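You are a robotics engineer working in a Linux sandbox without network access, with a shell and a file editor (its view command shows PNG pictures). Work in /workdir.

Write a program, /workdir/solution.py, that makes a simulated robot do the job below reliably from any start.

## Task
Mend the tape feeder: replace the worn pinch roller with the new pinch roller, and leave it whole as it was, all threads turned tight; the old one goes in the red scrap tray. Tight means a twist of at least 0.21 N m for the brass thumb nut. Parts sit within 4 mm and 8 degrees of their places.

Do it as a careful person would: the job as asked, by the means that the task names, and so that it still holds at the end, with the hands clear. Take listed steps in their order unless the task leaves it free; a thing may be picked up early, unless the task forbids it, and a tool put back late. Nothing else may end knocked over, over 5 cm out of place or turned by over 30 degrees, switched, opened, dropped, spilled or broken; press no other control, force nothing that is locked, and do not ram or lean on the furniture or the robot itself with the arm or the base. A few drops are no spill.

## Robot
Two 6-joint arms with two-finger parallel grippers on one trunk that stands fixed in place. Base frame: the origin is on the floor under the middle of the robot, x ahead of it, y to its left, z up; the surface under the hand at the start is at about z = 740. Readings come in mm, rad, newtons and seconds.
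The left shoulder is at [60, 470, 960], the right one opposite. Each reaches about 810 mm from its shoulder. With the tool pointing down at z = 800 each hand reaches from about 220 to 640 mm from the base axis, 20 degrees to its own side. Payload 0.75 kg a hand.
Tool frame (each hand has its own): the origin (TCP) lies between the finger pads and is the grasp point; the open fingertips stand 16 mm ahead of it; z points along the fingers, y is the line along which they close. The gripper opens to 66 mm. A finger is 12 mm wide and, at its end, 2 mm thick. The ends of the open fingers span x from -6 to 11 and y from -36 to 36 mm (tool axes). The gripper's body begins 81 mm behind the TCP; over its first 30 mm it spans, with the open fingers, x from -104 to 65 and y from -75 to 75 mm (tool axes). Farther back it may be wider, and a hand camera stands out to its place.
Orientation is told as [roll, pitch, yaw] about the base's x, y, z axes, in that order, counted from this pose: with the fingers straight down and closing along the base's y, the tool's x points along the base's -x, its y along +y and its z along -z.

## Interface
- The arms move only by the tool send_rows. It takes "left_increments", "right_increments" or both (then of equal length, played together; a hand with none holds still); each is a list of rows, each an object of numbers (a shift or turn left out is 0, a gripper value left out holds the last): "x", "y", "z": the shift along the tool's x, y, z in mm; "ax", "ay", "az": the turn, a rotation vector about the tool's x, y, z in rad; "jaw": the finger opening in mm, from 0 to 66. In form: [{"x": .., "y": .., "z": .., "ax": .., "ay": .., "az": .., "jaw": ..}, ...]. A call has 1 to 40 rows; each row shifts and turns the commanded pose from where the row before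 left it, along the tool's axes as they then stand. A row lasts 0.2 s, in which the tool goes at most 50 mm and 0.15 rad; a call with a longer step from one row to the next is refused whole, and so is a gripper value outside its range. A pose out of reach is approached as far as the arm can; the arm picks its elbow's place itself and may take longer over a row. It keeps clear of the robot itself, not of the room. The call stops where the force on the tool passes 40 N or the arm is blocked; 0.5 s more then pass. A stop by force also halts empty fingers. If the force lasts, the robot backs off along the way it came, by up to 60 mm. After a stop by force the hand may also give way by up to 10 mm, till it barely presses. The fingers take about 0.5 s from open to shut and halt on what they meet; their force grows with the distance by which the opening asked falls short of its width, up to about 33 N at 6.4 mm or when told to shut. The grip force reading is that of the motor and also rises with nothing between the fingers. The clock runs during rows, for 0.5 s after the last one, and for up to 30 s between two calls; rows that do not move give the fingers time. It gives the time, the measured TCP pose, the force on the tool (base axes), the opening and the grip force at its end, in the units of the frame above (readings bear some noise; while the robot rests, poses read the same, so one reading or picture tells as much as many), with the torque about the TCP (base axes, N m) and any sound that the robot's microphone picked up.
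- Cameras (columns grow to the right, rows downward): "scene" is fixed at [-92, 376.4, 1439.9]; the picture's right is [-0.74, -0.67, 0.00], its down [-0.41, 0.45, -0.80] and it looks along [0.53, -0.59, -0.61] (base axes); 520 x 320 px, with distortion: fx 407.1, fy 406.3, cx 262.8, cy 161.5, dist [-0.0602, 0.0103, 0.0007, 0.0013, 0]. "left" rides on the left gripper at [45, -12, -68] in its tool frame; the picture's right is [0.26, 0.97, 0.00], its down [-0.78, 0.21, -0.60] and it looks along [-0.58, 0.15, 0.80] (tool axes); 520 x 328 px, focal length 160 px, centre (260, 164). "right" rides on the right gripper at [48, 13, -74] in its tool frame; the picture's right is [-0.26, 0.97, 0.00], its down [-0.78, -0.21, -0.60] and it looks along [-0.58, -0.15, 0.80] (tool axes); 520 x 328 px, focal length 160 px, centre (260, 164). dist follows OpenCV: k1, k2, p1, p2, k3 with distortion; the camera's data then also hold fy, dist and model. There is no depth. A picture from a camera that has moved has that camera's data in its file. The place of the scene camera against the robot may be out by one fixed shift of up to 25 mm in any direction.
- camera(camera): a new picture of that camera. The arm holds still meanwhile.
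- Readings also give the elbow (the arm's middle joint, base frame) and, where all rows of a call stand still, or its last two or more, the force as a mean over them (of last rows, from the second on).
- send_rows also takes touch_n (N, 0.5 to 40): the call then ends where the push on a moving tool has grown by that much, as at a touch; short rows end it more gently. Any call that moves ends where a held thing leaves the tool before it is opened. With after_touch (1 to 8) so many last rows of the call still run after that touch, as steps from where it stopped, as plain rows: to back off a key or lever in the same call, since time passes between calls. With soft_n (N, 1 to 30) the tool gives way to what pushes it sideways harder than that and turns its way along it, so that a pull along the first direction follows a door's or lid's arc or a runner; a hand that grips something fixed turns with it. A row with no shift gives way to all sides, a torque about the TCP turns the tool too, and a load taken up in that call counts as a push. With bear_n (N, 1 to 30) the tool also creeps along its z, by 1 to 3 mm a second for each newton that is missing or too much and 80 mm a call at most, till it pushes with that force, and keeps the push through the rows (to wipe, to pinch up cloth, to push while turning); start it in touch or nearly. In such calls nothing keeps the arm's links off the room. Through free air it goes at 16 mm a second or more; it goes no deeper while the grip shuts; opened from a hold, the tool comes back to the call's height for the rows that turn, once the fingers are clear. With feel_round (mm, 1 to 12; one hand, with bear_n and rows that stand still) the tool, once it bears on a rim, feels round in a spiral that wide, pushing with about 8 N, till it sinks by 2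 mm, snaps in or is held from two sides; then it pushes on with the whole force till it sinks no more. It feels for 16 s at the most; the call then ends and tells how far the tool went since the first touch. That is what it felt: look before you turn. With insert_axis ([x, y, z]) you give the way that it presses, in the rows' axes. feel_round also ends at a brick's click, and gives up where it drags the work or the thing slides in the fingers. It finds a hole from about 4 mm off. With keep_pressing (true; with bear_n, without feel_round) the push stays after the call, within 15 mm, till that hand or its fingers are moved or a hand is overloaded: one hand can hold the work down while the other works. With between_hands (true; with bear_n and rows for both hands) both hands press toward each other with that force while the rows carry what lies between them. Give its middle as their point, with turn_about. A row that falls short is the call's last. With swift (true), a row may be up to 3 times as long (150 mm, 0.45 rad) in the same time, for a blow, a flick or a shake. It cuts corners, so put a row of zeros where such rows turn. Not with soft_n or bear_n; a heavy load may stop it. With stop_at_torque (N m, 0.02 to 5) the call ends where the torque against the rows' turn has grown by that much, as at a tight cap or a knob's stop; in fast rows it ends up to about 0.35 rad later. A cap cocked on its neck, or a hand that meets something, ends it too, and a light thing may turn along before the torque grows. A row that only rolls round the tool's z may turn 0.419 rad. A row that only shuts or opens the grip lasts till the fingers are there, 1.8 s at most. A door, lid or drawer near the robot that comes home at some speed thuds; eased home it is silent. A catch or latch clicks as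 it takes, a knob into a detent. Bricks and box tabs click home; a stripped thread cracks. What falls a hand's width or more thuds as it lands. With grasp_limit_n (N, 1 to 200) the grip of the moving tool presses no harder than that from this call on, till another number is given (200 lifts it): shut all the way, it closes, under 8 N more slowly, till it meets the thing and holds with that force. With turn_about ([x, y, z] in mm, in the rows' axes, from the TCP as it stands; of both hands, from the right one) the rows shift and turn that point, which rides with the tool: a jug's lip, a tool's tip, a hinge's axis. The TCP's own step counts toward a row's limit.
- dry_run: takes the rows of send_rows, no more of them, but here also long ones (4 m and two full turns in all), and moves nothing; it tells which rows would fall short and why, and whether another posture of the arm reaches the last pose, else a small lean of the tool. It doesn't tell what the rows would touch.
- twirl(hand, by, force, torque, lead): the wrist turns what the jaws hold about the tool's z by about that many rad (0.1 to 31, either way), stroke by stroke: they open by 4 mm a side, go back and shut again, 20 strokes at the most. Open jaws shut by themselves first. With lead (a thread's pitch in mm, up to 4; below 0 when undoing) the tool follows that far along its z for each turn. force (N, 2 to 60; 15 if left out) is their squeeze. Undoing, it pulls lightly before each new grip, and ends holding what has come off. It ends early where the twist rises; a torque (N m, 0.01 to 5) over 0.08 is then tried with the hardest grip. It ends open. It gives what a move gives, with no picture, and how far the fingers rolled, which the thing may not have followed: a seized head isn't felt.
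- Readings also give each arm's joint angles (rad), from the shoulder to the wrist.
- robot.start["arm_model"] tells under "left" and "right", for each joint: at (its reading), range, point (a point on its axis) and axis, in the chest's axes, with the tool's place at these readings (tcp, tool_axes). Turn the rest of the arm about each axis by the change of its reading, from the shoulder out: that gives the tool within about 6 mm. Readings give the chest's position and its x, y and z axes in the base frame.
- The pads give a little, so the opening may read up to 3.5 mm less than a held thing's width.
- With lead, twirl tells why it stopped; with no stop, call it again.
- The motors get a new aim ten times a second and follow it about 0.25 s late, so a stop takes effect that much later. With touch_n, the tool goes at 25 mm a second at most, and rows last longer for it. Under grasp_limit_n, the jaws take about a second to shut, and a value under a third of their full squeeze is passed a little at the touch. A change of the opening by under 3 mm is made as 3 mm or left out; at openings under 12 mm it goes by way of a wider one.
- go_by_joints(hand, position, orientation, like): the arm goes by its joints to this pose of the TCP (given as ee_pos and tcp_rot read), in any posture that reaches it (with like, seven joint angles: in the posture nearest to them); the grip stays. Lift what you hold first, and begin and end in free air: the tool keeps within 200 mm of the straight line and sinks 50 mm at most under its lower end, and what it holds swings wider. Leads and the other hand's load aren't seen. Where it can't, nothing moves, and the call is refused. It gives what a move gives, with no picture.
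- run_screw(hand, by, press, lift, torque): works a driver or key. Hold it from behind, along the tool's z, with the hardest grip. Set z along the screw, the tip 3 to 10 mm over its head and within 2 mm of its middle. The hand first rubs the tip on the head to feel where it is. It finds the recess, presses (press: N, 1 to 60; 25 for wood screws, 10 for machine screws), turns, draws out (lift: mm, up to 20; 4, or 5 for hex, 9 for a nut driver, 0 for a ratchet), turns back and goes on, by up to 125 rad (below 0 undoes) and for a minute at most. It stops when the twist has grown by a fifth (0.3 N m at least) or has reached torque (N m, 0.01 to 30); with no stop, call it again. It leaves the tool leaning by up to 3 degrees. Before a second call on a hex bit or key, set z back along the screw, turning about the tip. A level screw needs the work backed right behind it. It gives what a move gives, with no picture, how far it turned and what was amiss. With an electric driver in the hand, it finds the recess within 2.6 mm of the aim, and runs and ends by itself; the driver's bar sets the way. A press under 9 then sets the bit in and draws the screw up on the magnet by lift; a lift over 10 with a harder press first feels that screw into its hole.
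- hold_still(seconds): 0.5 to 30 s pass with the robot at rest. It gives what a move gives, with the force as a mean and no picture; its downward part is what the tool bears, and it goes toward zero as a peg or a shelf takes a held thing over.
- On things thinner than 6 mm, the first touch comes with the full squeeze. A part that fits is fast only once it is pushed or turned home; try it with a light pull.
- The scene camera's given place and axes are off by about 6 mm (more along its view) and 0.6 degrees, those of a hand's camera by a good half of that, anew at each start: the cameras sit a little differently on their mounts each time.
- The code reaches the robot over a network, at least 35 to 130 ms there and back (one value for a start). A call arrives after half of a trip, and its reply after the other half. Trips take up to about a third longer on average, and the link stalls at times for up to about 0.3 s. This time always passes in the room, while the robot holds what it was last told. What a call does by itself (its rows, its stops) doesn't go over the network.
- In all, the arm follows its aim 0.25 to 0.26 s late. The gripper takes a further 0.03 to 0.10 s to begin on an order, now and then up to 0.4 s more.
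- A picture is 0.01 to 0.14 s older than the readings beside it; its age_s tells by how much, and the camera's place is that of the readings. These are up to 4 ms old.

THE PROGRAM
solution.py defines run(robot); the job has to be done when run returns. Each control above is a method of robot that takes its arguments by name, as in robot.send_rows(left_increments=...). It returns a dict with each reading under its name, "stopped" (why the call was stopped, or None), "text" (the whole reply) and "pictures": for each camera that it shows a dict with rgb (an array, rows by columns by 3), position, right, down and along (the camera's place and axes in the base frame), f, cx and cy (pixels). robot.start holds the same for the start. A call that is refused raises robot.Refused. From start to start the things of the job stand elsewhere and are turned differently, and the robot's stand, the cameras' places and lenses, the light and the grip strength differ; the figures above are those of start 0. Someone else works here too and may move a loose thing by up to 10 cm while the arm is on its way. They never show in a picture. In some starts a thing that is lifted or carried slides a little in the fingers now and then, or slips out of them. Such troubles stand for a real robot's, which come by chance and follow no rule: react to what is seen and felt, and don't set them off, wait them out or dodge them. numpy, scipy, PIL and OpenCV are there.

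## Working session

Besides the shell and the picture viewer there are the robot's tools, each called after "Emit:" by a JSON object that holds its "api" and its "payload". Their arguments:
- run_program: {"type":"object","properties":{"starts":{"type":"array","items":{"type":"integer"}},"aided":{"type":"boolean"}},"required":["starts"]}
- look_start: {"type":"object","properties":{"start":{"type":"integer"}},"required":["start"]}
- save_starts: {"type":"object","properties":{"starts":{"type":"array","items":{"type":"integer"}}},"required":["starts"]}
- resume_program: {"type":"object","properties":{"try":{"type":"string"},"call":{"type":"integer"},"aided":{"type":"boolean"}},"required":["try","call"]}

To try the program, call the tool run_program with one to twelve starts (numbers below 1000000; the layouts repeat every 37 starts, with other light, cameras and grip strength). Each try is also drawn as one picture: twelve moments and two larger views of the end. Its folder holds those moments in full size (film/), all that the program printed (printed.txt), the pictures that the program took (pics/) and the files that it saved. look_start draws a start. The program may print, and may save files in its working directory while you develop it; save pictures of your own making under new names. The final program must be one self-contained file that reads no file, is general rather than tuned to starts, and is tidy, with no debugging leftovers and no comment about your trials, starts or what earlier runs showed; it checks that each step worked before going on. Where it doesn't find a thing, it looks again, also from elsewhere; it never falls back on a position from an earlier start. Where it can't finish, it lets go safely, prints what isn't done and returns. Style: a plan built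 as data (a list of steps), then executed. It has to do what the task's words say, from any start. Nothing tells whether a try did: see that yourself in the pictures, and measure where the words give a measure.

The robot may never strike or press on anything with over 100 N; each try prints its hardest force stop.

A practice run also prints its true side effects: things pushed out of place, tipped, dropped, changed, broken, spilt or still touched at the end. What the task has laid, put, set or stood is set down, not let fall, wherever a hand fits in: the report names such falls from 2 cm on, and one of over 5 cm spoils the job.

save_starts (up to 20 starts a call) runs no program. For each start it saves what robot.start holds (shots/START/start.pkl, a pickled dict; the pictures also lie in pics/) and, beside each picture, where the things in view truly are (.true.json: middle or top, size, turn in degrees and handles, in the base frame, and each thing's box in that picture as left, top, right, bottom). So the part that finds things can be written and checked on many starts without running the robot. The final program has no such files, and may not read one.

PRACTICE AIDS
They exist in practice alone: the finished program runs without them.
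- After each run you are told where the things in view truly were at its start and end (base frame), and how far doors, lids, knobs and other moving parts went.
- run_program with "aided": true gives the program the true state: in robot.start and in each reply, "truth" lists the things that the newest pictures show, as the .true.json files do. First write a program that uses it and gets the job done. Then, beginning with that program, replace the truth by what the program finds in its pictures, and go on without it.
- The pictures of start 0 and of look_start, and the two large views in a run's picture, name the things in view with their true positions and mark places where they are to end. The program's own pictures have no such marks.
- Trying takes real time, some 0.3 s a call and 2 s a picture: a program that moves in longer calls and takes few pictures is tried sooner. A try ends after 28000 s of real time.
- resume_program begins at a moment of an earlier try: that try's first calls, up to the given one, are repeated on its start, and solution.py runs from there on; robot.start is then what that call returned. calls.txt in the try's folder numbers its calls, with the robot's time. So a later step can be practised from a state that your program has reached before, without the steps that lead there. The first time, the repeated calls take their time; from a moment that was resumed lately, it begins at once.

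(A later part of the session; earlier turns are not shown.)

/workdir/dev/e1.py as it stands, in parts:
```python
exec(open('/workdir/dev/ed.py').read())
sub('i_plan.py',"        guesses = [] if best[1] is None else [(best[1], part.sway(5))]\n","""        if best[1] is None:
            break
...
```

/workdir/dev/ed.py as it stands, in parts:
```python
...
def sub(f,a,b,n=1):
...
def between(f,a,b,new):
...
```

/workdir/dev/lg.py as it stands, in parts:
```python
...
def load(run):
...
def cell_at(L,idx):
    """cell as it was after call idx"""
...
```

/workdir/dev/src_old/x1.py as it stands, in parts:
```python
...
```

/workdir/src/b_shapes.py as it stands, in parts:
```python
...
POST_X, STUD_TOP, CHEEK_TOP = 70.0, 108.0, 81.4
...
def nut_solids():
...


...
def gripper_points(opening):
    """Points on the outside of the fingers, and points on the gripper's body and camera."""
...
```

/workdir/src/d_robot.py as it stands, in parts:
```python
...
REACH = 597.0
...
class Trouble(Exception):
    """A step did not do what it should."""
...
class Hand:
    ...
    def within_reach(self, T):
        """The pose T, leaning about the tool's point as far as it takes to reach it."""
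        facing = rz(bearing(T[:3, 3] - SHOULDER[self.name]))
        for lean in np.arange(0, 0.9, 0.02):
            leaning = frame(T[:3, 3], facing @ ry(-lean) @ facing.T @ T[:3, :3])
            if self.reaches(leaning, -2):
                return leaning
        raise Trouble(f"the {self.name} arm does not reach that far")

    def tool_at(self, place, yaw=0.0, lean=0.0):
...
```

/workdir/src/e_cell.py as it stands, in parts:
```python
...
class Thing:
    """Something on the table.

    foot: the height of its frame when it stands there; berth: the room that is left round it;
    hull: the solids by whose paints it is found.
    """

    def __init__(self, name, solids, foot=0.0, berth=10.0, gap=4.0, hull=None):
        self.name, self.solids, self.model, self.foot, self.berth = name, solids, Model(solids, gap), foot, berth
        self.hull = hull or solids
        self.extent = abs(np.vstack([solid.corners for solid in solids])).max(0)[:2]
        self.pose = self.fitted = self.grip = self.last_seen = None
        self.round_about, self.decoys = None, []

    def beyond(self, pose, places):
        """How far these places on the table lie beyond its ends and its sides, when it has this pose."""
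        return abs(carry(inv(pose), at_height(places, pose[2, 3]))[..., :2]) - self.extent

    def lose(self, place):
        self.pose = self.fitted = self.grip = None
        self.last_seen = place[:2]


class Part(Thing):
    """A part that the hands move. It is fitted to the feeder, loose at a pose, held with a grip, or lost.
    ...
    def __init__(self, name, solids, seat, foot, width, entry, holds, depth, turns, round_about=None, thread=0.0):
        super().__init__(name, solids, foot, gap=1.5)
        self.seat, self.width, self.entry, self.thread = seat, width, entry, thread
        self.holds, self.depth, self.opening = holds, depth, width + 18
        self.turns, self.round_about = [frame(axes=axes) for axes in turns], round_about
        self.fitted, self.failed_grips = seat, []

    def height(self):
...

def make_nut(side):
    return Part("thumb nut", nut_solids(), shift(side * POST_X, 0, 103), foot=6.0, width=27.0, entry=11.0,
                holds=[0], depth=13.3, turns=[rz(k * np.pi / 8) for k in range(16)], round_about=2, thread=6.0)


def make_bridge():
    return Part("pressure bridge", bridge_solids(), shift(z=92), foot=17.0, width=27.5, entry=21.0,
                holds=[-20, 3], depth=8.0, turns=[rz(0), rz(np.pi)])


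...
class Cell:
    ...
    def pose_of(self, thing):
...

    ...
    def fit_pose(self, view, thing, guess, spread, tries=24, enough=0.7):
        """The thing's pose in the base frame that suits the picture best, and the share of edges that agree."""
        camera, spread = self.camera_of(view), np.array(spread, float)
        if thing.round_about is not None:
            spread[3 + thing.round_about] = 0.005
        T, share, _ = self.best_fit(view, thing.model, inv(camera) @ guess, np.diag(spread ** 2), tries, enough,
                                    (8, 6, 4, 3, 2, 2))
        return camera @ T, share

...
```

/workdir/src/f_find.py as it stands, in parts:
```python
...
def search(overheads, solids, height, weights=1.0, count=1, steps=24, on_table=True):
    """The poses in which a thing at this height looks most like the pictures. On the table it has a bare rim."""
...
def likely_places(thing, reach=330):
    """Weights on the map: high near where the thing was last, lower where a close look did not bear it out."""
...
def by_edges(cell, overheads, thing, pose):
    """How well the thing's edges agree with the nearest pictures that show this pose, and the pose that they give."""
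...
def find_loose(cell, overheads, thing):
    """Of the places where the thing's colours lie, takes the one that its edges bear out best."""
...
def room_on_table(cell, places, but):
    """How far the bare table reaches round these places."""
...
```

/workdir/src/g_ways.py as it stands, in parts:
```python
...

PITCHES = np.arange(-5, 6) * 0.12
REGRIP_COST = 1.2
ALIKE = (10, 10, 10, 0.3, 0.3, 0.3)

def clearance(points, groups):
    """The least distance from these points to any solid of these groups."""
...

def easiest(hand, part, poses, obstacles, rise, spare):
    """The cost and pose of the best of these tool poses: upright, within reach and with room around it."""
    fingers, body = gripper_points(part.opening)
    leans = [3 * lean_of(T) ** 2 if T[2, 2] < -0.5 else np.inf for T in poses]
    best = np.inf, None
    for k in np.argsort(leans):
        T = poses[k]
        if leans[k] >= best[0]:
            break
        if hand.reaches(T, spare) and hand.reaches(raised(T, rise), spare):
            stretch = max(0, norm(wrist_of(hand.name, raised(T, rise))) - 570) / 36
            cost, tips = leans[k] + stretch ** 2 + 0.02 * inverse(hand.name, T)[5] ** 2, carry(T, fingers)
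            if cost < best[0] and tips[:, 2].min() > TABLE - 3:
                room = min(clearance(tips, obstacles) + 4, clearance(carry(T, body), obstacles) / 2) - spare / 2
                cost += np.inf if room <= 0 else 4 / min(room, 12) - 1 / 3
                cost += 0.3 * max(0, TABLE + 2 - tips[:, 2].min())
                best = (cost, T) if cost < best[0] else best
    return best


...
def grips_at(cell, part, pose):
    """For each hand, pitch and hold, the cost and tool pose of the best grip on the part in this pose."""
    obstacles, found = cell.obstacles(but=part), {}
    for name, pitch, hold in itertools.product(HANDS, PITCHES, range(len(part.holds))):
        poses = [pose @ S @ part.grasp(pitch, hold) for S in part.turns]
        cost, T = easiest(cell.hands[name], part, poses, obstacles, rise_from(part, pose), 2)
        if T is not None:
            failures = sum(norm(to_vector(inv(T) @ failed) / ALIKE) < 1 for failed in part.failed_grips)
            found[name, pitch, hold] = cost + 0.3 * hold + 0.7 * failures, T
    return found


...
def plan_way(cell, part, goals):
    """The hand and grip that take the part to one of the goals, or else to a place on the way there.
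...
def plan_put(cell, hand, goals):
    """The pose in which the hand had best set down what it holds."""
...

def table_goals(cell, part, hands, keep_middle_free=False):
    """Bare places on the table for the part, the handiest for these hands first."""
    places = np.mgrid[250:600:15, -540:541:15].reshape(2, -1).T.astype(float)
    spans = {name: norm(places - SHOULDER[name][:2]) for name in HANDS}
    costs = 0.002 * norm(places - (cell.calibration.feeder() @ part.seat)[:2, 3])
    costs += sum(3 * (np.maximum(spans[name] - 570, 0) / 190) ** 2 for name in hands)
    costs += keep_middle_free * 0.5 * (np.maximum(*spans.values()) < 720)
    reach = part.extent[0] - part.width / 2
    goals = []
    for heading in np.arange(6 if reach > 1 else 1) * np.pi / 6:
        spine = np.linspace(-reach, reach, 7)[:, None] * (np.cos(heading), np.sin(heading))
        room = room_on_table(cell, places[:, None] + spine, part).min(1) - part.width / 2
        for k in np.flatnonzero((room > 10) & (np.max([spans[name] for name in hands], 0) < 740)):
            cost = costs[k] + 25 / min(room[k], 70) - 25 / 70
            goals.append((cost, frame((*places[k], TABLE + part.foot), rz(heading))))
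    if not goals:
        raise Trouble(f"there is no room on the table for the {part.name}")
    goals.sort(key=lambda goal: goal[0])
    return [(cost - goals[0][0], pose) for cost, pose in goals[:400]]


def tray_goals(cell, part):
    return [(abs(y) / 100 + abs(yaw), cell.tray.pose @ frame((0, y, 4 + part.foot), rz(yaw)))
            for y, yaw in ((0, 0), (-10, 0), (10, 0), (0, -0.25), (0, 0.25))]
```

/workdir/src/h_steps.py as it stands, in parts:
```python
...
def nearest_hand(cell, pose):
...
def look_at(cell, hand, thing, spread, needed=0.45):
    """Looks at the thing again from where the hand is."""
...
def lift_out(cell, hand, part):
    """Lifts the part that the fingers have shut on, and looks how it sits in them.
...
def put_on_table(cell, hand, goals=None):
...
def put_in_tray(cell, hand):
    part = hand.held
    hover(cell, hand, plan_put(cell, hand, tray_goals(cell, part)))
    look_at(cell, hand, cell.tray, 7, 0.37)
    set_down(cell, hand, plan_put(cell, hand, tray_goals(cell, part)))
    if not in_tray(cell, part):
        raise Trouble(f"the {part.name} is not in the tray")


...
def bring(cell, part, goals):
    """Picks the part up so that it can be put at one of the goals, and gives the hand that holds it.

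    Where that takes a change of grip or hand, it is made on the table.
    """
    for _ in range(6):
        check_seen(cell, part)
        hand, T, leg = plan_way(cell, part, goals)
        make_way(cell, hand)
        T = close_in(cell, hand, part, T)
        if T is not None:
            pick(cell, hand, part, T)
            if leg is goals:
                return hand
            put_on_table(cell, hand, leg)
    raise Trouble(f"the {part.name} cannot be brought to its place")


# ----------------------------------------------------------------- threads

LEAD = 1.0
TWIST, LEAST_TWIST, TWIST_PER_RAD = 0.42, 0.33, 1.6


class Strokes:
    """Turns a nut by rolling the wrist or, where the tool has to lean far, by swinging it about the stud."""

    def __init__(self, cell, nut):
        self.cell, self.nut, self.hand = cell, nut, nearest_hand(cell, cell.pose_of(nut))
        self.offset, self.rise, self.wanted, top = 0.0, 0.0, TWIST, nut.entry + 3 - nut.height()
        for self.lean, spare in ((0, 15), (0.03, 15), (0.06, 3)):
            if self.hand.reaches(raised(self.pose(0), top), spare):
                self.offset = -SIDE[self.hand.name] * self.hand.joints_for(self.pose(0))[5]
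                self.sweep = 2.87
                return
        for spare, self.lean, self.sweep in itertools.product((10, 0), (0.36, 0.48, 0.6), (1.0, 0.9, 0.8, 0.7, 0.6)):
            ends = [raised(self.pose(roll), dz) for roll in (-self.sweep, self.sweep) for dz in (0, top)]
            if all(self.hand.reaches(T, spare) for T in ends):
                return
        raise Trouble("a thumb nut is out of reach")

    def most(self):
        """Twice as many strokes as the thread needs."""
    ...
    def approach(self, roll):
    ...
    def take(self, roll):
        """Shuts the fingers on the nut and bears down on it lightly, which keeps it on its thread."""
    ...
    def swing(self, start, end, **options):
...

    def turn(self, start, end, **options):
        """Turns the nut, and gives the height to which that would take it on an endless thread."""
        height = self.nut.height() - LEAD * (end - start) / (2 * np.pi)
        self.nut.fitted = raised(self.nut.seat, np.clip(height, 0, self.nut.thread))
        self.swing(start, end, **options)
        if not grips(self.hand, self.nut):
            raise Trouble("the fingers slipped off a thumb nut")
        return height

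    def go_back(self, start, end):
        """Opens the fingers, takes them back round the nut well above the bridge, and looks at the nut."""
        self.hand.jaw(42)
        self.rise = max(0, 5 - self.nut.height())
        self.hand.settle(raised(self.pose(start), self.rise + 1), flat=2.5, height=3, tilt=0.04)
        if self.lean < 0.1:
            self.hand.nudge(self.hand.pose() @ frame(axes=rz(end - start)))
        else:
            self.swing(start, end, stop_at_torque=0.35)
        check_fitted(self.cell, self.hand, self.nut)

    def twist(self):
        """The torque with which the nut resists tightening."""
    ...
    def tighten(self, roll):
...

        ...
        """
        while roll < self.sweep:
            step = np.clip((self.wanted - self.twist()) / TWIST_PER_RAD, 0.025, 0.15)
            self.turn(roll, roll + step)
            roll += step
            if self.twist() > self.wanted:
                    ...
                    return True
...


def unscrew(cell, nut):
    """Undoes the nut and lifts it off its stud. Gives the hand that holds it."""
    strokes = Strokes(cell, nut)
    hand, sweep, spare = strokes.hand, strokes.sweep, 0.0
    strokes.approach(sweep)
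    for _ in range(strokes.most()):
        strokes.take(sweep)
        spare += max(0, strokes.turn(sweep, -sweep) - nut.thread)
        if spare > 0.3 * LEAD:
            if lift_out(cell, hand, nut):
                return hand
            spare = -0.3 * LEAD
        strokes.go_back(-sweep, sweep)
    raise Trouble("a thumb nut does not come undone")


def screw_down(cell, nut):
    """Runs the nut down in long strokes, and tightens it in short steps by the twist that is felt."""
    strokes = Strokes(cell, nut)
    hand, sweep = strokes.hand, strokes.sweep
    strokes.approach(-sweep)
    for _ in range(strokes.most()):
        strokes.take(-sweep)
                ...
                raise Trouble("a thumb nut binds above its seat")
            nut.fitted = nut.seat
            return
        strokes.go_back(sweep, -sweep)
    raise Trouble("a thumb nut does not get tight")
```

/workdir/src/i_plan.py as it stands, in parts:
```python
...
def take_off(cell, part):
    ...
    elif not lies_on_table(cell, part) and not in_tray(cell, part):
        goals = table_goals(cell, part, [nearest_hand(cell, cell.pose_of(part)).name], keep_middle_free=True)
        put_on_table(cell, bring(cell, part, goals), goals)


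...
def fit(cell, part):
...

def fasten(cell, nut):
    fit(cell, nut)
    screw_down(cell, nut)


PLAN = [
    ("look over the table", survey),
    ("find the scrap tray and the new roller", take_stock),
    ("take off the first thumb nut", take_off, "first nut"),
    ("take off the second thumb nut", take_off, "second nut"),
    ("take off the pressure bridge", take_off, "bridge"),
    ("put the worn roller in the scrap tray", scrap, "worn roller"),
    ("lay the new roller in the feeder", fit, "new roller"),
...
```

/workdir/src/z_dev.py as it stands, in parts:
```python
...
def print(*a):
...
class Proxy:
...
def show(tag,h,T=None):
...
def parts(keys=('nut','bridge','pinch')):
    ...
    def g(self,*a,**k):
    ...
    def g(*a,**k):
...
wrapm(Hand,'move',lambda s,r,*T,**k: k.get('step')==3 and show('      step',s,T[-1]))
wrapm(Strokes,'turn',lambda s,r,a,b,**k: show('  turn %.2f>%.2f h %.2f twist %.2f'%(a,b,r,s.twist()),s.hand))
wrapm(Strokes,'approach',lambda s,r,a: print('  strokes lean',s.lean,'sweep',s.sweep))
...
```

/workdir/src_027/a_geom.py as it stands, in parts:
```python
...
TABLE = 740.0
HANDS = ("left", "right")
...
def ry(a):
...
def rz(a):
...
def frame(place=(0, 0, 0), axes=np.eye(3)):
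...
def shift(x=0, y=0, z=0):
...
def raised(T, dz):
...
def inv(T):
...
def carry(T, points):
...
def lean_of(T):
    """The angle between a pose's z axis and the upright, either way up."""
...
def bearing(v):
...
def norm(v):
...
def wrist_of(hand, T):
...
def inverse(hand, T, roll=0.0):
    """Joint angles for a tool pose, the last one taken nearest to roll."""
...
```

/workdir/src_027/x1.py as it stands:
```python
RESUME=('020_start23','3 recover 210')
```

```bash
cd /workdir; cat src/f_find.py
```

```text
# ----------------------------------------------------------------- finding

# Middle and spread of each paint against the table's, in log(red / green), log(blue / green) and log brightness.
PAINTS = {"table": ((0.02, 0.02, -0.05), (0.1, 0.1, 0.55)), "blue": ((-0.17, 0.24, -0.9), (0.18, 0.12, 0.7)),
          "white": ((0.14, 0.15, 0.2), (0.08, 0.08, 0.6)), "paper": ((0.12, 0.15, -0.2), (0.15, 0.11, 1.2)),
          "red": ((1.0, 0.17, -0.5), (0.72, 0.17, 1.3)), "orange": ((0.68, -0.47, -0.3), (0.24, 0.24, 0.8)),
          "brown": ((0.24, 0.08, -0.8), (0.15, 0.14, 0.9)), "wood": ((0.33, -0.15, -0.2), (0.14, 0.18, 0.8)),
          "brass": ((0.24, -0.28, -0.2), (0.14, 0.32, 1.0)), "glare": ((0.07, 0.08, 0.27), (0.05, 0.05, 0.18))}
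PITCH = 4.0
MAP = np.moveaxis(np.mgrid[140:860:PITCH, -660:660:PITCH], 0, -1)


def hues(view):
    """The picture's colours against that of the pale green table. The black fingers show the camera's cast."""
    r, g, b = np.moveaxis(np.log(cv2.GaussianBlur(view.rgb.astype(np.float32), (0, 0), 0.7) + 8), 2, 0)
    colours = np.dstack([r - g, b - g, (r + g + b) / 3])
    table = expected = np.median(colours[view.blocked > 0], 0) * (0.9, 1, 0.42) + (-0.12, -0.13, 3.55)
    some = colours[::3, ::3].reshape(-1, 3)
    for spread in (0.05, 0.04, 0.03, 0.03):
        weights = np.exp(-0.5 * norm((some - table) / (spread, spread, 0.25)) ** 2)
        table = (weights @ some + 60 * expected) / (weights.sum() + 60)
    return np.float32(colours - table)


def likeness(colours, paint):
    middle, spread = PAINTS[paint]
    alike = np.float32(1 / (1 + norm((colours - middle) / spread) ** 6))
    return np.maximum(alike, likeness(colours, "glare")) if paint == "table" else alike


class Overhead:
    """A picture laid over the map of the table."""

    def __init__(self, cell, view):
        self.view, self.into_camera, self.hues = cell.past_load(view), inv(cell.camera_of(view)), hues(view)

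    def block(self, solids, T):
        self.view = self.view.without(solids, self.into_camera @ T)

    def matches(self, paint, points):
        """For a grid of points: how well they match the paint, and whether they are seen."""
        points = carry(self.into_camera, points)
        seen = np.float32(self.view.free(points, 1))
        return np.dstack([likeness(sample(self.hues, self.view.project(points)), paint) * seen, seen])

    def layer(self, paint, z):
        return self.matches(paint, at_height(MAP, z))


def top_view(solids, yaw):
    """The patches that a thing shows from above, by paint and height, and a rim round them."""
    size = int(max(norm(solid.corners[:, :2]).max() for solid in solids) / PITCH) + 6
    places = np.moveaxis(np.mgrid[-size:size + 1, -size:size + 1], 0, -1) * PITCH @ rz(yaw)[:2, :2]
    patches, paints = {}, np.full(places.shape[:2], "", object)
    for solid in sorted(solids, key=lambda solid: -solid.corners[:, 2].max()):
        z = solid.corners[:, 2].mean()
        patch = (solid.distance(at_height(places, z)) < 0) & ((paints == "") | (paints == solid.paint))
        paints[patch] = solid.paint
        if solid.paint in PAINTS and patch.any():
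            levels, level = patches.setdefault(solid.paint, {}), 5 * round(z / 5)
            levels[level] = np.maximum(levels.get(level, 0), np.float32(patch))
    gap = cv2.distanceTransform(np.uint8(paints == ""), cv2.DIST_L2, 3)
    return patches, np.float32((gap > 1) & (gap < 5))


def share_of(pairs):
    """For each place of a thing, how much of these patches matches the layers that go with them."""
    sums = sum(cv2.filter2D(layer, -1, patch, borderType=cv2.BORDER_CONSTANT) for layer, patch in pairs)
    area = sum(patch.sum() for _, patch in pairs)
    return np.maximum(sums[..., 0] / np.maximum(sums[..., 1], 0.6 * area), 0.01), area


def search(overheads, solids, height, weights=1.0, count=1, steps=24, on_table=True):
    """The poses in which a thing at this height looks most like the pictures. On the table it has a bare rim."""
    @functools.cache
    def layer(paint, z):
        return sum(overhead.layer(paint, height + z) for overhead in overheads)

    yaws, scores = np.arange(steps) * np.pi / steps, []
    top = min(height + max(solid.corners[:, 2].max() for solid in solids), TABLE + 35)
    bare = np.max([overhead.layer("table", z) for overhead in overheads for z in (TABLE, top)], 0)
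    for yaw in yaws:
        patches, rim = top_view(solids, yaw)
        shares, areas = zip(*[share_of([(layer(paint, z), patch) for z, patch in levels.items()])
                              for paint, levels in patches.items()])
        scores.append(np.exp(np.average(np.log(shares), 0, areas)) * share_of([(bare, rim)])[0] ** (on_table / 2))
    scores, found = np.array(scores) * weights, []
    for _ in range(count):
        k, i, j = np.unravel_index(scores.argmax(), scores.shape)
        found.append((scores[k, i, j], frame((*MAP[i, j], height), rz(yaws[k]))))
        scores[(abs(wrap(yaws - yaws[k], np.pi)) < 0.7)[:, None, None] & (norm(MAP - MAP[i, j]) < 60)] = 0
    return found


def likely_places(thing, reach=330):
    """Weights on the map: high near where the thing was last, lower where a close look did not bear it out."""
    place = thing.last_seen if thing.pose is None else thing.pose[:2, 3]
    weights = 1.0 if place is None else 1 / (1 + (norm(MAP - place) / reach) ** 2)
    for decoy in thing.decoys:
        weights = weights * np.where(norm(MAP - decoy) < 20, 0.7, 1)
    return weights


def same_way_round(pose, known):
    """Of a pose and the same turned by half a turn, the one that is nearer to the known pose."""
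    return pose @ frame(axes=rz(0 if pose[:2, 0] @ known[:2, 0] > 0 else np.pi))


def spot_feeder(cell, view):
    """Where the feeder's colours lie in a close picture."""
    pose = search([Overhead(cell, view)], cell.feeder_solids(), TABLE, likely_places(cell.frame, 100))[0][1]
    return same_way_round(pose, cell.calibration.feeder())


def find_feeder(cell, views):
    """Finds the feeder by its colours, and makes sure of it by its edges."""
    overheads, model = [Overhead(cell, view) for view in views], Model(cell.feeder_solids())
    spread = np.diag([10, 10, 5, 0.03, 0.03, 0.06]) ** 2
    for _, pose in search(overheads, model.solids, TABLE, likely_places(cell.frame), 3):
        best = 0.26, None
        for overhead in overheads:
            guess = overhead.into_camera @ pose
            if best[0] < 0.5 < overhead.view.free(carry(guess, model.points)).mean():
                T, share, _ = cell.best_fit(overhead.view, model, guess, spread, 8, 0.5, (10, 8, 6, 4, 3, 2, 2))
                best = max(best, (share, inv(overhead.into_camera) @ T), key=lambda fit: fit[0])
        if best[1] is not None:
            known = cell.calibration.feeder()
            seen, cell.frame.last_seen = same_way_round(best[1], known), best[1][:2, 3]
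            moved = to_vector(inv(known) @ seen)
            if cell.calibrated and norm(moved[:2]) < 12 and abs(moved[5]) < 0.1:
                return cell.calibration.loosen_feeder(4, 0.03)
            return cell.calibration.put_feeder(seen)
    raise Trouble("the tape feeder is nowhere to be seen")


def find_leaflet(cell, overheads):
    """The leaflet stands near the feeder and faces the robot; only its front is looked for."""
    leaflet, steps = cell.leaflet, 60
    backs = np.arange(steps)[:, None, None] * np.pi / steps + np.pi / 2
    weights = (abs(wrap(backs - np.arctan2(MAP[..., 1], MAP[..., 0]), np.pi)) < 0.7) * likely_places(cell.frame, 900)
    score, pose = search(overheads, [box((-210, 210), (-20, 20), (0, 2), "paper")], TABLE, weights, 1, steps)[0]
    pose = pose @ frame(axes=rz(0 if pose[:2, 1] @ pose[:2, 3] > 0 else np.pi))
    leaflet.pose = pose @ shift(y=leaflet.extent[1] - 20) if score > 0.4 else None


def by_edges(cell, overheads, thing, pose):
    """How well the thing's edges agree with the nearest pictures that show this pose, and the pose that they give."""
    showing = [overhead for overhead in overheads
               if overhead.view.free(carry(overhead.into_camera @ pose, thing.model.points)).mean() > 0.7]
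    showing.sort(key=lambda overhead: norm(carry(overhead.into_camera, pose[:3, 3])))
    fits = [cell.fit_pose(overhead.view, thing, pose, [3, 3, 1, 0.01, 0.01, 0.07], 3) for overhead in showing[:4]]
    (_, second), (seen, share) = sorted(fits + [(pose, 0.15)] * 2, key=lambda fit: fit[1])[-2:]
    return (share + second) / 2, raised(levelled(seen), pose[2, 3] - seen[2, 3]) if share > 0.55 else pose


def find_loose(cell, overheads, thing):
    """Of the places where the thing's colours lie, takes the one that its edges bear out best."""
    steps, best = 1 if thing.round_about == 2 else 24, (0, None)
    for score, pose in search(overheads, thing.hull, TABLE + thing.foot, likely_places(thing), 3, steps):
        if score > 0.28:
            share, pose = by_edges(cell, overheads, thing, pose)
            best = max(best, (score * (0.5 + share), pose), key=lambda place: place[0])
    if best[1] is not None:
        thing.pose = best[1]
    elif thing.pose is not None:
        thing.lose(thing.pose[:3, 3])


def map_table(cell, views):
    """Finds everything that lies on the table, and maps where the table is bare or bears only the parts."""
    overheads = [Overhead(cell, view) for view in views]

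    def pass_over(solids, T):
        for overhead in overheads if T is not None else ():
            overhead.block(solids, T)

    pass_over(cell.feeder_solids(), cell.calibration.feeder())
    if cell.bare is None:
        find_leaflet(cell, overheads)
    pass_over(cell.leaflet.solids, cell.leaflet.pose)
    parts = [part for part in cell.parts.values() if lies_on_table(cell, part)]
    for thing in (cell.tray, cell.rest, *sorted(parts, key=lambda part: part.pose is None)):
        find_loose(cell, overheads, thing)
        pass_over(thing.solids, thing.pose)
    table, seen = np.moveaxis(sum(overhead.layer("table", TABLE) for overhead in overheads), -1, 0)
    cell.bare = table > 0.55 * seen + 0.3
    for part in parts:
        if part.pose is not None:
            cell.bare |= part.beyond(part.pose, MAP).max(-1) < 14


def lies_on_table(cell, part):
    """Whether the table is the place to look for the part."""
    if part.pose is None:
        return part.fitted is None and part.grip is None
    return part.pose[2, 3] < TABLE + part.foot + 8 and not in_tray(cell, part)


def in_tray(cell, part):
    if part.pose is None or cell.tray.pose is None:
        return False
    return bool(np.all(abs(carry(inv(cell.tray.pose), part.pose[:3, 3]) - (0, 0, 19)) < (80, 55, 10)))


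def room_on_table(cell, places, but):
    """How far the bare table reaches round these places."""
    gaps = cv2.distanceTransform(np.uint8(np.pad(cell.bare, 1)), cv2.DIST_L2, 5)[1:-1, 1:-1] * PITCH
    room = np.minimum(sample(gaps, (places - MAP[0, 0])[..., ::-1] / PITCH), places[..., 0] - 215)
    for thing in (cell.frame, *cell.loose_things(but)):
        room = np.minimum(room, norm(np.maximum(thing.beyond(levelled(cell.pose_of(thing)), places), 0)) - thing.berth)
    return room


def is_bare(cell, view, part, pose):
    """Whether the picture shows nothing in the way of the part in this pose. What is in the way goes on the map."""
    overhead = Overhead(cell, view)
    for solids, T in cell.obstacles():
        overhead.block(solids, T)
    table, seen = np.moveaxis(overhead.layer("table", TABLE), -1, 0)
    taken = (seen > 0) & (table < 0.02) & (part.beyond(pose, MAP).max(-1) < 18)
    cell.bare &= ~taken
    return taken.sum() < 12
```

```bash
cd /workdir; sed -n 1,90p src/a_geom.py | grep -v '^$'; grep -n -A26 "^def gripper_points" src/b_shapes.py; cat dev/ed.py; cat src/mk
```

```text
"""Mends the tape feeder: swaps its pinch roller and closes it up again.
Lengths are in mm and angles in rad. Poses are 4 x 4 matrices.
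"""
import copy
import functools
import itertools
import cv2
import numpy as np
from scipy.spatial.transform import Rotation
TABLE = 740.0
HANDS = ("left", "right")
# ---------------------------------------------------------------- geometry
def turn(vector):
    return Rotation.from_rotvec(vector).as_matrix()
def rx(a):
    c, s = np.cos(a), np.sin(a)
    return np.array([[1.0, 0, 0], [0, c, -s], [0, s, c]])
def ry(a):
    c, s = np.cos(a), np.sin(a)
    return np.array([[c, 0, s], [0, 1.0, 0], [-s, 0, c]])
def rz(a):
    c, s = np.cos(a), np.sin(a)
    return np.array([[c, -s, 0], [s, c, 0], [0, 0, 1.0]])
def frame(place=(0, 0, 0), axes=np.eye(3)):
    T = np.eye(4)
    T[:3, :3], T[:3, 3] = axes, place
    return T
def shift(x=0, y=0, z=0):
    return frame((x, y, z))
def raised(T, dz):
    return shift(z=dz) @ T
def inv(T):
    return frame(-T[:3, :3].T @ T[:3, 3], T[:3, :3].T)
def carry(T, points):
    return np.asarray(points) @ T[:3, :3].T + T[:3, 3]
def at_height(places, z):
    return np.concatenate([places, np.full((*np.shape(places)[:-1], 1), z)], -1)
def lean_of(T):
    """The angle between a pose's z axis and the upright, either way up."""
    return np.arccos(min(1, abs(T[2, 2])))
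def levelled(T):
    return frame(T[:3, 3], rz(bearing(T[:3, 0])))
def resting(T):
    """A pose that was seen, taken as level unless it clearly is not."""
    return levelled(T) if lean_of(T) < 0.08 else T
def from_vector(v):
    return frame(v[:3], turn(v[3:]))
def to_vector(T):
    return np.r_[T[:3, 3], Rotation.from_matrix(T[:3, :3]).as_rotvec()]
def wrap(a, period=2 * np.pi):
    return (a + period / 2) % period - period / 2
def bearing(v):
151:def gripper_points(opening):
152-    """Points on the outside of the fingers, and points on the gripper's body and camera."""
153-    rings = np.array([finger_ring(opening, side, back, 7 * (back > 45))
154-                      for side in (-1, 1) for back in (0, 5, 10, 16, 23, 30, 38, 55, 75)])
155-    fingers = np.concatenate([rings, (rings[:, ::2] + rings[:, 1::2]) / 2], 1).reshape(-1, 3)
156-    x, y = np.mgrid[-104:65:11j, -75:75:9j].reshape(2, -1)
157-    return fingers, np.vstack([np.c_[x, y, np.full(len(x), -81)], [(62, 0, -60)]])
158-
159-
160-ROBOT_FRONT = [box((-200, 165), (-700, 700), (600, 890), "black"), box((-200, 130), (-700, 700), (890, 980), "black")]
161-
162-
import os; os.chdir('/workdir/src')
def sub(f,a,b,n=1):
    s=open(f).read(); assert s.count(a)>=1,(f,a); assert n!=1 or s.count(a)==1,(f,a,s.count(a)); open(f,'w').write(s.replace(a,b))
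def between(f,a,b,new):
    s=open(f).read(); i=s.index(a); j=s.index(b,i) if b else len(s); open(f,'w').write(s[:i]+new+s[j:])
#!/bin/bash
cd /workdir/src; cat [a-i]_*.py z_dev.py $1 > ../solution.py; python3 -c "import ast;ast.parse(open('/workdir/solution.py').read())"
```

```bash
cd /workdir; rm -rf src_032; cp -r src src_032; cat > /tmp/e.py <<'E'
exec(open('/workdir/dev/ed.py').read())
between('a_geom.py','def levelled(T):','def resting','''def on_edge(T):
    return lean_of(T) > 1.2


def levelled(T):
    """The nearest pose that lies flat or stands on its edge."""
    return frame(T[:3, 3], rz(bearing(T[:3, 2])) @ ry(np.pi / 2) if on_edge(T) else rz(bearing(T[:3, 0])))


''')
sub('e_cell.py','''    hull: the solids by whose paints it is found.
''','''    hull: the solids by whose paints it is found; stances: how it may stand on its edge where it lay.
''')
sub('e_cell.py','self.round_about, self.decoys = None, []','self.round_about, self.stances, self.decoys = None, [], []')
sub('e_cell.py','''        self.fitted, self.failed_grips = seat, []
''','''        self.fitted, self.failed_grips, self.pitches = seat, [], np.arange(-5, 6) * 0.12
''')
between('e_cell.py','def make_nut(side):','def make_bridge','''def make_nut(side):
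    nut = Part("thumb nut", nut_solids(), shift(side * POST_X, 0, 103), foot=6.0, width=27.0, entry=11.0,
               holds=[0], depth=13.3, turns=[rz(k * np.pi / 8) for k in range(16)], round_about=2, thread=6.0)
    nut.stances = [frame((0, 0, nut.extent[0] - nut.foot), rz(k * np.pi / 12) @ ry(np.pi / 2)) for k in range(12)]
    nut.pitches = np.arange(-7, 8) * 0.12
    return nut


''')
sub('e_cell.py','''        if thing.round_about is not None:
''','''        if on_edge(guess):
            spread = spread[[2, 1, 0, 5, 4, 3]]
        if thing.round_about is not None:
''')
between('f_find.py','def find_loose(','def map_table','''def find_loose(cell, overheads, thing):
    """Of the places where the thing's colours lie, takes the one that its edges bear out best."""
    steps, best = 1 if thing.round_about == 2 else 24, (0, None)
    for score, place in search(overheads, thing.hull, TABLE + thing.foot, likely_places(thing), 3, steps):
        if score > 0.12:
            share, pose = by_edges(cell, overheads, thing, place)
            for stance in thing.stances if share < 0.5 else ():
                standing = by_edges(cell, overheads, thing, place @ stance)
                share, pose = standing if standing[0] > max(share, 0.6) else (share, pose)
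            if score > 0.28 or share > 0.55:
                best = max(best, (score * (0.5 + share), pose), key=lambda found: found[0])
    if best[1] is not None:
        thing.pose = best[1]
    elif thing.pose is not None:
        thing.lose(thing.pose[:3, 3])


''')
sub('f_find.py','TABLE + part.foot + 8 and','TABLE + part.foot + 11 and')
sub('f_find.py','''    return bool(np.all(abs(carry(inv(cell.tray.pose), part.pose[:3, 3]) - (0, 0, 19)) < (80, 55, 10)))
''','''    inside = abs(carry(inv(cell.tray.pose), part.pose[:3, 3])[:2]) < (80, 55)
    return inside.all() and abs(part.pose[2, 3] - TABLE - 19) < 10
''')
sub('g_ways.py','PITCHES = np.arange(-5, 6) * 0.12\n','')
sub('g_ways.py','itertools.product(HANDS, PITCHES,','itertools.product(HANDS, part.pitches,')
sub('g_ways.py','''                room = min(clearance(tips, obstacles) + 4, clearance(carry(T, body), obstacles) / 2) - spare / 2
''','''                bulk = min(clearance(carry(T, body), obstacles), carry(T, body)[:, 2].min() - TABLE)
                room = min(clearance(tips, obstacles) + 4, bulk / 2) - spare / 2
''')
sub('g_ways.py','def table_goals(cell, part, hands, keep_middle_free=False):','def table_goals(cell, part, hands, keep_middle_free=False, ample=70):')
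sub('g_ways.py','cost = costs[k] + 25 / min(room[k], 70) - 25 / 70','cost = costs[k] + (ample / 70) ** 2 * 25 / min(room[k], ample)')
sub('g_ways.py','''def tray_goals(''','''def rim_goals(cell, nut):
    """Poses on its rim, where the nut lies, in which it can be gripped from its other face."""
    goals = []
    for stance in nut.stances:
        grips = grips_at(cell, nut, nut.pose @ stance @ OVER)
        goals += [(min(cost for cost, _ in grips.values()), nut.pose @ stance)] if grips else []
    return sorted(goals, key=lambda goal: goal[0])


def tray_goals(''')
sub('g_ways.py','REGRIP_COST = 1.2\n','OVER = frame(axes=ry(np.pi))\nREGRIP_COST = 1.2\n')
sub('h_steps.py','''    raise Trouble(f"the {part.name} cannot be brought to its place")
''','''    raise Trouble(f"the {part.name} cannot be brought to its place")


def move_to_table(cell, part, goals):
    put_on_table(cell, bring(cell, part, goals), goals)


def turn_over(cell, hand):
    """Puts the held nut in a roomy place, stands it on its rim there, and lays it on its other face."""
    nut = hand.held
    put_on_table(cell, hand, table_goals(cell, nut, [hand.name], ample=150))
    flat = nut.pose
    move_to_table(cell, nut, rim_goals(cell, nut))
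    nut.pose = nut.pose @ OVER
    move_to_table(cell, nut, [(0, flat)])
''')
sub('h_steps.py','self.offset, self.rise, self.wanted, top = 0.0, 0.0, TWIST, nut.entry + 3 - nut.height()','self.offset = self.rise = self.beyond = 0.0\n        self.wanted, top = TWIST, nut.entry + 3 - nut.height()')
between('h_steps.py','    def turn(self, start, end','    def go_back','''    def turn(self, start, end, **options):
        """Turns the nut, and counts how far beyond the ends of its thread that would take it."""
        height = self.nut.height() - LEAD * (end - start) / (2 * np.pi)
        self.nut.fitted = raised(self.nut.seat, np.clip(height, 0, self.nut.thread))
        self.beyond += abs(height - self.nut.height())
        self.swing(start, end, **options)
        if not grips(self.hand, self.nut):
            raise Trouble("the fingers slipped off a thumb nut")

''')
between('h_steps.py','def unscrew(','    raise Trouble("a thumb nut does not come undone")','''def unscrew(cell, nut):
    """Undoes the nut and lifts it off its stud. Gives the hand that holds it."""
    strokes = Strokes(cell, nut)
    hand, sweep = strokes.hand, strokes.sweep
    strokes.approach(sweep)
    for _ in range(strokes.most()):
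        strokes.take(sweep)
        strokes.turn(sweep, -sweep)
        if strokes.beyond > 0.3 * LEAD:
            if lift_out(cell, hand, nut):
                return hand
            strokes.beyond = -0.3 * LEAD
        strokes.go_back(-sweep, sweep)
''')
sub('h_steps.py','''    """Runs the nut down in long strokes, and tightens it in short steps by the twist that is felt."""
''','''    """Runs the nut down in long strokes, and tightens it in short steps by the twist that is felt.

    A nut that keeps turning on its seat is tried with a light pull. Gives the hand that holds it, if it comes off.
    """
''')
sub('h_steps.py','''            nut.fitted = nut.seat
            return
''','''            nut.fitted = nut.seat
            return None
        if strokes.beyond > 1.7 * LEAD:
            if lift_out(cell, hand, nut):
                return hand
            strokes.beyond = -np.inf
''')
sub('h_steps.py','''    look_at(cell, hand, cell.tray, 7, 0.37)
''','''    look_at(cell, hand, cell.tray, 7, 0.37)
    cell.tray.pose[2, 3] = TABLE
''')
sub('i_plan.py','''        goals = table_goals(cell, part, [nearest_hand(cell, cell.pose_of(part)).name], keep_middle_free=True)
        put_on_table(cell, bring(cell, part, goals), goals)
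''','''        hand = nearest_hand(cell, cell.pose_of(part))
        move_to_table(cell, part, table_goals(cell, part, [hand.name], keep_middle_free=True))
''')
between('i_plan.py','def fasten(','PLAN = [','''def fasten(cell, nut):
    """A nut's faces look alike, but its thread takes only one way up."""
    for _ in range(3):
        fit(cell, nut)
        holder = screw_down(cell, nut)
        if holder is None:
            return
        turn_over(cell, holder)
    raise Trouble("the thread of a thumb nut does not take")


''')
sub('z_dev.py',"""show('  turn %.2f>%.2f h %.2f twist %.2f'%(a,b,r,s.twist()),s.hand)""","""show('  turn %.2f>%.2f h %.2f beyond %.2f twist %.2f'%(a,b,s.nut.height(),s.beyond,s.twist()),s.hand)""")
E
python3 /tmp/e.py; cd dev; cat > t42.py <<'E'
from lg import *
import time
LL,M=pickle.load(open('/workdir/runs/032_start1013/log.pkl','rb'))
print([(k,v[0]) for k,v in M.items()])
c=cell_at(LL,520); c.bare=M['8 recover 446'][1]['bare']; nut=c.parts['first nut']; nut.fitted=None
for name in HANDS:
    t=time.time(); g=table_goals(c,nut,[name],ample=150); print(name,g[0][1][:3,3],room_on_table(c,g[0][1][None,None,:2,3],nut)); nut.pose=g[0][1]; flat=nut.pose
    rg=rim_goals(c,nut); print([round(x,2) for x,_ in rg],time.time()-t)
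    for goals in (rg,[(0,flat)]):
        h,T,leg=plan_way(c,nut,goals); h.held=nut; nut.grip=inv(T)@nut.pose; P=nut.pose; nut.pose=None
        goal=plan_put(c,h,goals); T2=goal@inv(nut.grip); body=gripper_points(45)[1]
        print(h.name,leg is goals,'lean %.0f %.0f'%(np.degrees(lean_of(T)),np.degrees(lean_of(T2))),inverse(h.name,T),inverse(h.name,T2),'body',carry(T,body)[:,2].min()-740,carry(T2,body)[:,2].min()-740,'z',goal[:3,2],time.time()-t)
        nut.pose=levelled(goal)@OVER; nut.grip=None; h.held=None
E
python3 t42.py
```

```text
[('0', 0), ('1', 68), ('2', 68), ('3', 146), ('4', 231), ('5', 262), ('6', 296), ('7', 344), ('8', 383), ('8 recover 398', 398), ('8 recover 446', 446), ('8 recover 1126', 1126), ('8 recover 1779', 1779), ('8 recover 2430', 2430), ('8 recover 3081', 3081), ('8 recover 3729', 3729), ('8 recover 4381', 4381), ('8 recover 5029', 5029)]
left [340. 195. 746.] [[100.47]]
[np.float64(1.71), np.float64(1.71), np.float64(1.72), np.float64(1.72), np.float64(1.72), np.float64(1.73), np.float64(1.75), np.float64(1.76), np.float64(1.76), np.float64(1.86), np.float64(1.86), np.float64(1.86)] 0.6396315097808838
left True lean 48 42 [ 1.16  0.76  1.77 -0.85  1.17  2.52] [0.4  0.63 1.96 0.96 0.94 0.71] body 12.786970278731474 15.482500516716868 z [ 0.5   0.87 -0.  ] 17.454602241516113
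left True lean 42 48 [ 1.1   0.76  1.64 -0.63  1.26 -0.64] [ 1.16  0.76  1.77 -0.85  1.17  2.52] body 15.482500516716868 12.786970278731474 z [0. 0. 1.] 40.099788427352905
right [ 325. -465.  746.] [[92.84]]
[np.float64(1.75), np.float64(1.75), np.float64(1.76), np.float64(1.76), np.float64(1.86), np.float64(1.86), np.float64(1.9), np.float64(1.9), np.float64(2.65), np.float64(2.67), np.float64(2.68), np.float64(2.7)] 0.44644641876220703
right True lean 48 42 [-0.41  0.64  2.06  0.59  1.19 -2.82] [ 0.59  0.4   2.67 -1.68  0.72 -0.11] body 12.786970278731474 15.482500516716755 z [-0.71  0.71 -0.  ] 16.37368106842041
right True lean 42 48 [-0.26  0.62  1.97  0.36  1.23  0.28] [-0.41  0.64  2.06  0.59  1.19 -2.82] body 15.482500516716868 12.786970278731474 z [-0.  0.  1.] 33.335832357406616
```

```bash
cd /workdir/src; echo "RESUME=('032_start1013','8 recover 446')" > x1.py; ./mk x1.py
```

```text
(no output)
```

Emit:
{"api": "resume_program", "payload": {"try": "032_start1013", "call": 446, "aided": true}}

```text
start 1013: the program ran to its end; ended at 851 s after 164 calls; force stops 0; side effects: feed nut is still touched; picture: runs/033_start1013/film.png
truly, at the start (base frame, mm): tape feeder frame middle [395.0, -91.0, 794.0], turned -110.0 degrees; drive roller middle [395.0, -91.0, 772.0], turned -110.0 degrees; new pinch roller middle [563.0, 210.0, 758.0], turned 179.0 degrees; pressure bridge middle [395.0, -91.0, 826.0], turned -110.0 degrees; brass thumb nut middle [420.0, -25.0, 843.0], turned -110.0 degrees; brass thumb nut middle [371.0, -156.0, 843.0], turned -110.0 degrees; worn pinch roller middle [395.0, -91.0, 806.0], turned -110.0 degrees; red scrap tray top [411.0, -279.0, 744.0], turned 178.0 degrees; red scrap tray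 middle [411.0, -279.0, 760.0], turned 178.0 degrees; roller rest middle [565.0, 95.0, 755.0], turned -93.0 degrees; leaflet middle [682.0, -204.0, 873.0], turned -87.0 degrees
truly, at the end (base frame, mm): tape feeder frame middle [394.0, -91.0, 794.0], turned -111.0 degrees; drive roller middle [394.0, -91.0, 772.0], turned -111.0 degrees; new pinch roller middle [395.0, -91.0, 806.0], turned 69.0 degrees; pressure bridge middle [395.0, -91.0, 826.0], turned -111.0 degrees; brass thumb nut middle [447.0, -465.0, 746.0], turned -171.0 degrees; brass thumb nut middle [370.0, -157.0, 860.0], turned -39.0 degrees; worn pinch roller middle [406.0, -285.0, 762.0], turned 178.0 degrees; red scrap tray top [412.0, -278.0, 744.0], turned 178.0 degrees; red scrap tray middle [412.0, -278.0, 760.0], turned 178.0 degrees; leaflet middle [682.0, -204.0, 873.0], turned -87.0 degrees; roller rest middle [565.0, 95.0, 755.0], turned -93.0 degrees
Trying to screw the first thumb nut tight: the right arm does not reach that far.
Trying to screw the first thumb nut tight: the right arm does not reach that far.
Trying to screw the first thumb nut tight: the right arm does not reach that far.
Trying to screw the first thumb nut tight: the right arm does not reach that far.
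Trying to screw the first thumb nut tight: the right arm does not reach that far.
Trying to screw the first thumb nut tight: the right arm does not reach that far.
Trying to screw the first thumb nut tight: the right arm does not reach that far.
Trying to screw the first thumb nut tight: the right arm does not reach that far.
Trying to screw the first thumb nut tight: the right arm does not reach that far.
Trying to let go: the right arm does not reach that far.
Trying to let go: the right arm does not reach that far.
Trying to let go: the right arm does not reach that far.
Trying to let go: the right arm does not reach that far.
Trying to let go: the right arm does not reach that far.
Trying to let go: the right arm does not reach that far.
Trying to let go: the right arm does not reach that far.
Trying to let go: the right arm does not reach that far.
Trying to let go: the right arm does not reach that far.
Not done: from screw the first thumb nut tight
```

```bash
cd /workdir; grep -n -B6 -m1 "^Trying" runs/033_start1013/out.txt | sed 's/truth.*(.brass thu., \[330.2, 183.5, 6.0\], -171.0, 0),/truth/' | cut -c1-220; python3 - <<'E'
import pickle
s=pickle.load(open('/workdir/shots/0/start.pkl','rb')); print(s['arm_model']['right']['range'])
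E
sed -n 92,160p src/a_geom.py
```

```text
364-  turn 2.83>2.98 h 0.00 beyond 1.86 twist 0.07 r t 845.6 inF [-69.5  -0.7 116.3] miss [0. 0. 0.] [0. 0. 0.] lag [ 0  1 -3  5  2 16] q6 2.96 F [4.8, 2.5, 13.5] [-0.26, 0.18, 0.07] jaw 27.1 33.1
365-  lift True r t 850.8 inF [-70.9  -1.2 133.2] miss [0. 0. 0.] [0. 0. 0.] lag [  5 -40 -19  -2   7   9] q6 2.95 F [-0.5, 0.4, -5.1] [0.13, -0.19, 0.05] jaw 27.1 33.1
366-  [pic 103 call 610 right]
367-     truth ('brass thu', [70.2, 1.2, 120.0], -39.0, 180), ('worn pinc', [176.8, 80.7, 22.0], 178.0, 0)]
368-     fit 2 share 0.87 [-0.4 -0.  -0.1] [-0.3  0.9  0. ]
369-     grip True [-0.5  0.  13.4] z axis [-0.01  0.01 -1.  ]
370:Trying to screw the first thumb nut tight: the right arm does not reach that far.
[[-3.05433, 3.05433], [-1.81514, 1.22173], [0.0, 0.0], [0.03491, 3.10669], [-3.05433, 3.05433], [-1.8326, 2.19911], [-3.05433, 3.05433]]
    return (a + period / 2) % period - period / 2


def bearing(v):
    return np.arctan2(v[1], v[0])


def norm(v):
    return np.linalg.norm(v, axis=-1)


def slopes(f, x, steps):
    """Jacobian of f at x by forward differences."""
    f0 = f(x)
    return np.stack([(f(x + d) - f0) / d.sum() for d in np.eye(len(x)) * steps], -1)


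# -------------------------------------------------------------- kinematics

DOWN = np.diag([-1.0, 1, -1])
SIDE = {"left": -1, "right": 1}
SHOULDER = {h: np.array([60.0, -470.0 * s, 960.0]) for h, s in SIDE.items()}
UPPER_ARM = np.array([60.0, 0, 300.0])
FOREARM, WRIST = 300.0, 199.8


def forward(hand, q):
    s = SIDE[hand]
    swing = rz(s * q[0])
    forearm = swing @ ry(q[1] + q[2])
    axes = forearm @ rz(s * q[3]) @ ry(q[4]) @ rz(s * q[5])
    place = SHOULDER[hand] + swing @ ry(q[1]) @ UPPER_ARM + forearm[:, 2] * FOREARM + axes[:, 2] * WRIST
    return frame(place, axes)


def wrist_of(hand, T):
    return T[:3, 3] - T[:3, 2] * WRIST - SHOULDER[hand]


def inverse(hand, T, roll=0.0):
    """Joint angles for a tool pose, the last one taken nearest to roll."""
    s, w = SIDE[hand], wrist_of(hand, T)
    upper, crank = norm(UPPER_ARM), np.arctan2(UPPER_ARM[0], UPPER_ARM[2])
    bend = np.arccos(np.clip((w @ w - upper ** 2 - FOREARM ** 2) / (2 * upper * FOREARM), -1, 1))
    lift = np.arctan2(norm(w[:2]), w[2]) - np.arctan2(FOREARM * np.sin(bend), upper + FOREARM * np.cos(bend))
    M = (rz(bearing(w)) @ ry(lift + bend)).T @ T[:3, :3]
    last = s * np.arctan2(M[2, 1], -M[2, 0])
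    return np.array([s * bearing(w), lift - crank, bend + crank, s * bearing(M[:, 2]),
                     np.arccos(np.clip(M[2, 2], -1, 1)), roll + wrap(last - roll)])


def course(hand, start, end, count):
    """Tool poses on the way between two sets of joint angles; the wrist goes round the shoulder."""
    def spread(q):
        w = wrist_of(hand, forward(hand, q))
        return np.array([q[0], norm(w[:2]), w[2], q[3], q[1] + q[2] + q[4], q[5]])

    def pose(c):
        wrist = SHOULDER[hand] + rz(SIDE[hand] * c[0]) @ (c[1], 0, c[2])
        q = inverse(hand, frame(wrist + (0, 0, WRIST)))
        return forward(hand, [*q[:3], c[3], c[4] - q[1] - q[2], c[5]])

    return [pose(c) for c in np.linspace(spread(start), spread(end), count + 1)]


def gravity_levers(q):
    """Rough share of the arm's weight that each joint bears."""
    elbow = UPPER_ARM[0] * np.cos(q[1]) + UPPER_ARM[2] * np.sin(q[1])
    wrist, tool = FOREARM * np.sin(q[1] + q[2]), 100 * np.sin(q[1] + q[2] + q[4])
```

```bash
cd /workdir; cat > /tmp/e.py <<'E'
exec(open('/workdir/dev/ed.py').read())
sub('d_robot.py','''        """The pose T, leaning about the tool's point as far as it takes to reach it."""
''','''        """The pose T, leaning about the tool's point if that brings it within reach."""
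''')
sub('d_robot.py','''        raise Trouble(f"the {self.name} arm does not reach that far")
''','''        if norm(wrist_of(self.name, T)) > REACH + 2:
            raise Trouble(f"the {self.name} arm does not reach that far")
        return T
''')
sub('h_steps.py','''        while roll < self.sweep:
            step = np.clip((self.wanted - self.twist()) / TWIST_PER_RAD, 0.025, 0.15)
''','''        while roll < self.sweep - 0.02:
            step = min(np.clip((self.wanted - self.twist()) / TWIST_PER_RAD, 0.025, 0.15), self.sweep - roll)
''')
E
python3 /tmp/e.py; cd src; ./mk x1.py
```

```text
(no output)
```

Emit:
{"api": "resume_program", "payload": {"try": "032_start1013", "call": 446, "aided": true}}

```text
start 1013: the program ran to its end; ended at 2017 s after 1084 calls; force stops 0; side effects: none; picture: runs/034_start1013/film.png
truly, at the start (base frame, mm): tape feeder frame middle [395.0, -91.0, 794.0], turned -110.0 degrees; drive roller middle [395.0, -91.0, 772.0], turned -110.0 degrees; new pinch roller middle [563.0, 210.0, 758.0], turned 179.0 degrees; pressure bridge middle [395.0, -91.0, 826.0], turned -110.0 degrees; brass thumb nut middle [420.0, -25.0, 843.0], turned -110.0 degrees; brass thumb nut middle [371.0, -156.0, 843.0], turned -110.0 degrees; worn pinch roller middle [395.0, -91.0, 806.0], turned -110.0 degrees; red scrap tray top [411.0, -279.0, 744.0], turned 178.0 degrees; red scrap tray middle [411.0, -279.0, 760.0], turned 178.0 degrees; roller rest middle [565.0, 95.0, 755.0], turned -93.0 degrees; leaflet middle [682.0, -204.0, 873.0], turned -87.0 degrees
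truly, at the end (base frame, mm): tape feeder frame middle [394.0, -90.0, 794.0], turned -111.0 degrees; drive roller middle [394.0, -90.0, 772.0], turned -111.0 degrees; new pinch roller middle [395.0, -91.0, 806.0], turned 69.0 degrees; pressure bridge middle [395.0, -90.0, 826.0], turned -111.0 degrees; brass thumb nut middle [419.0, -25.0, 843.0], turned -137.0 degrees; brass thumb nut middle [370.0, -156.0, 843.0], turned -91.0 degrees; worn pinch roller middle [406.0, -285.0, 762.0], turned 178.0 degrees; red scrap tray top [412.0, -278.0, 744.0], turned 178.0 degrees; red scrap tray middle [412.0, -278.0, 760.0], turned 178.0 degrees; square sign block middle [355.0, -670.0, 755.0], turned -104.0 degrees; aluminium spacer middle [430.0, -670.0, 751.0], turned -85.0 degrees; cotton word block middle [510.0, -665.0, 755.0], turned -84.0 degrees
Trying to screw the first thumb nut tight: no hand can get at the thumb nut.
Trying to screw the first thumb nut tight: no hand can get at the thumb nut.
Trying to screw the first thumb nut tight: the held thing left the tool.
The feeder is mended.
```

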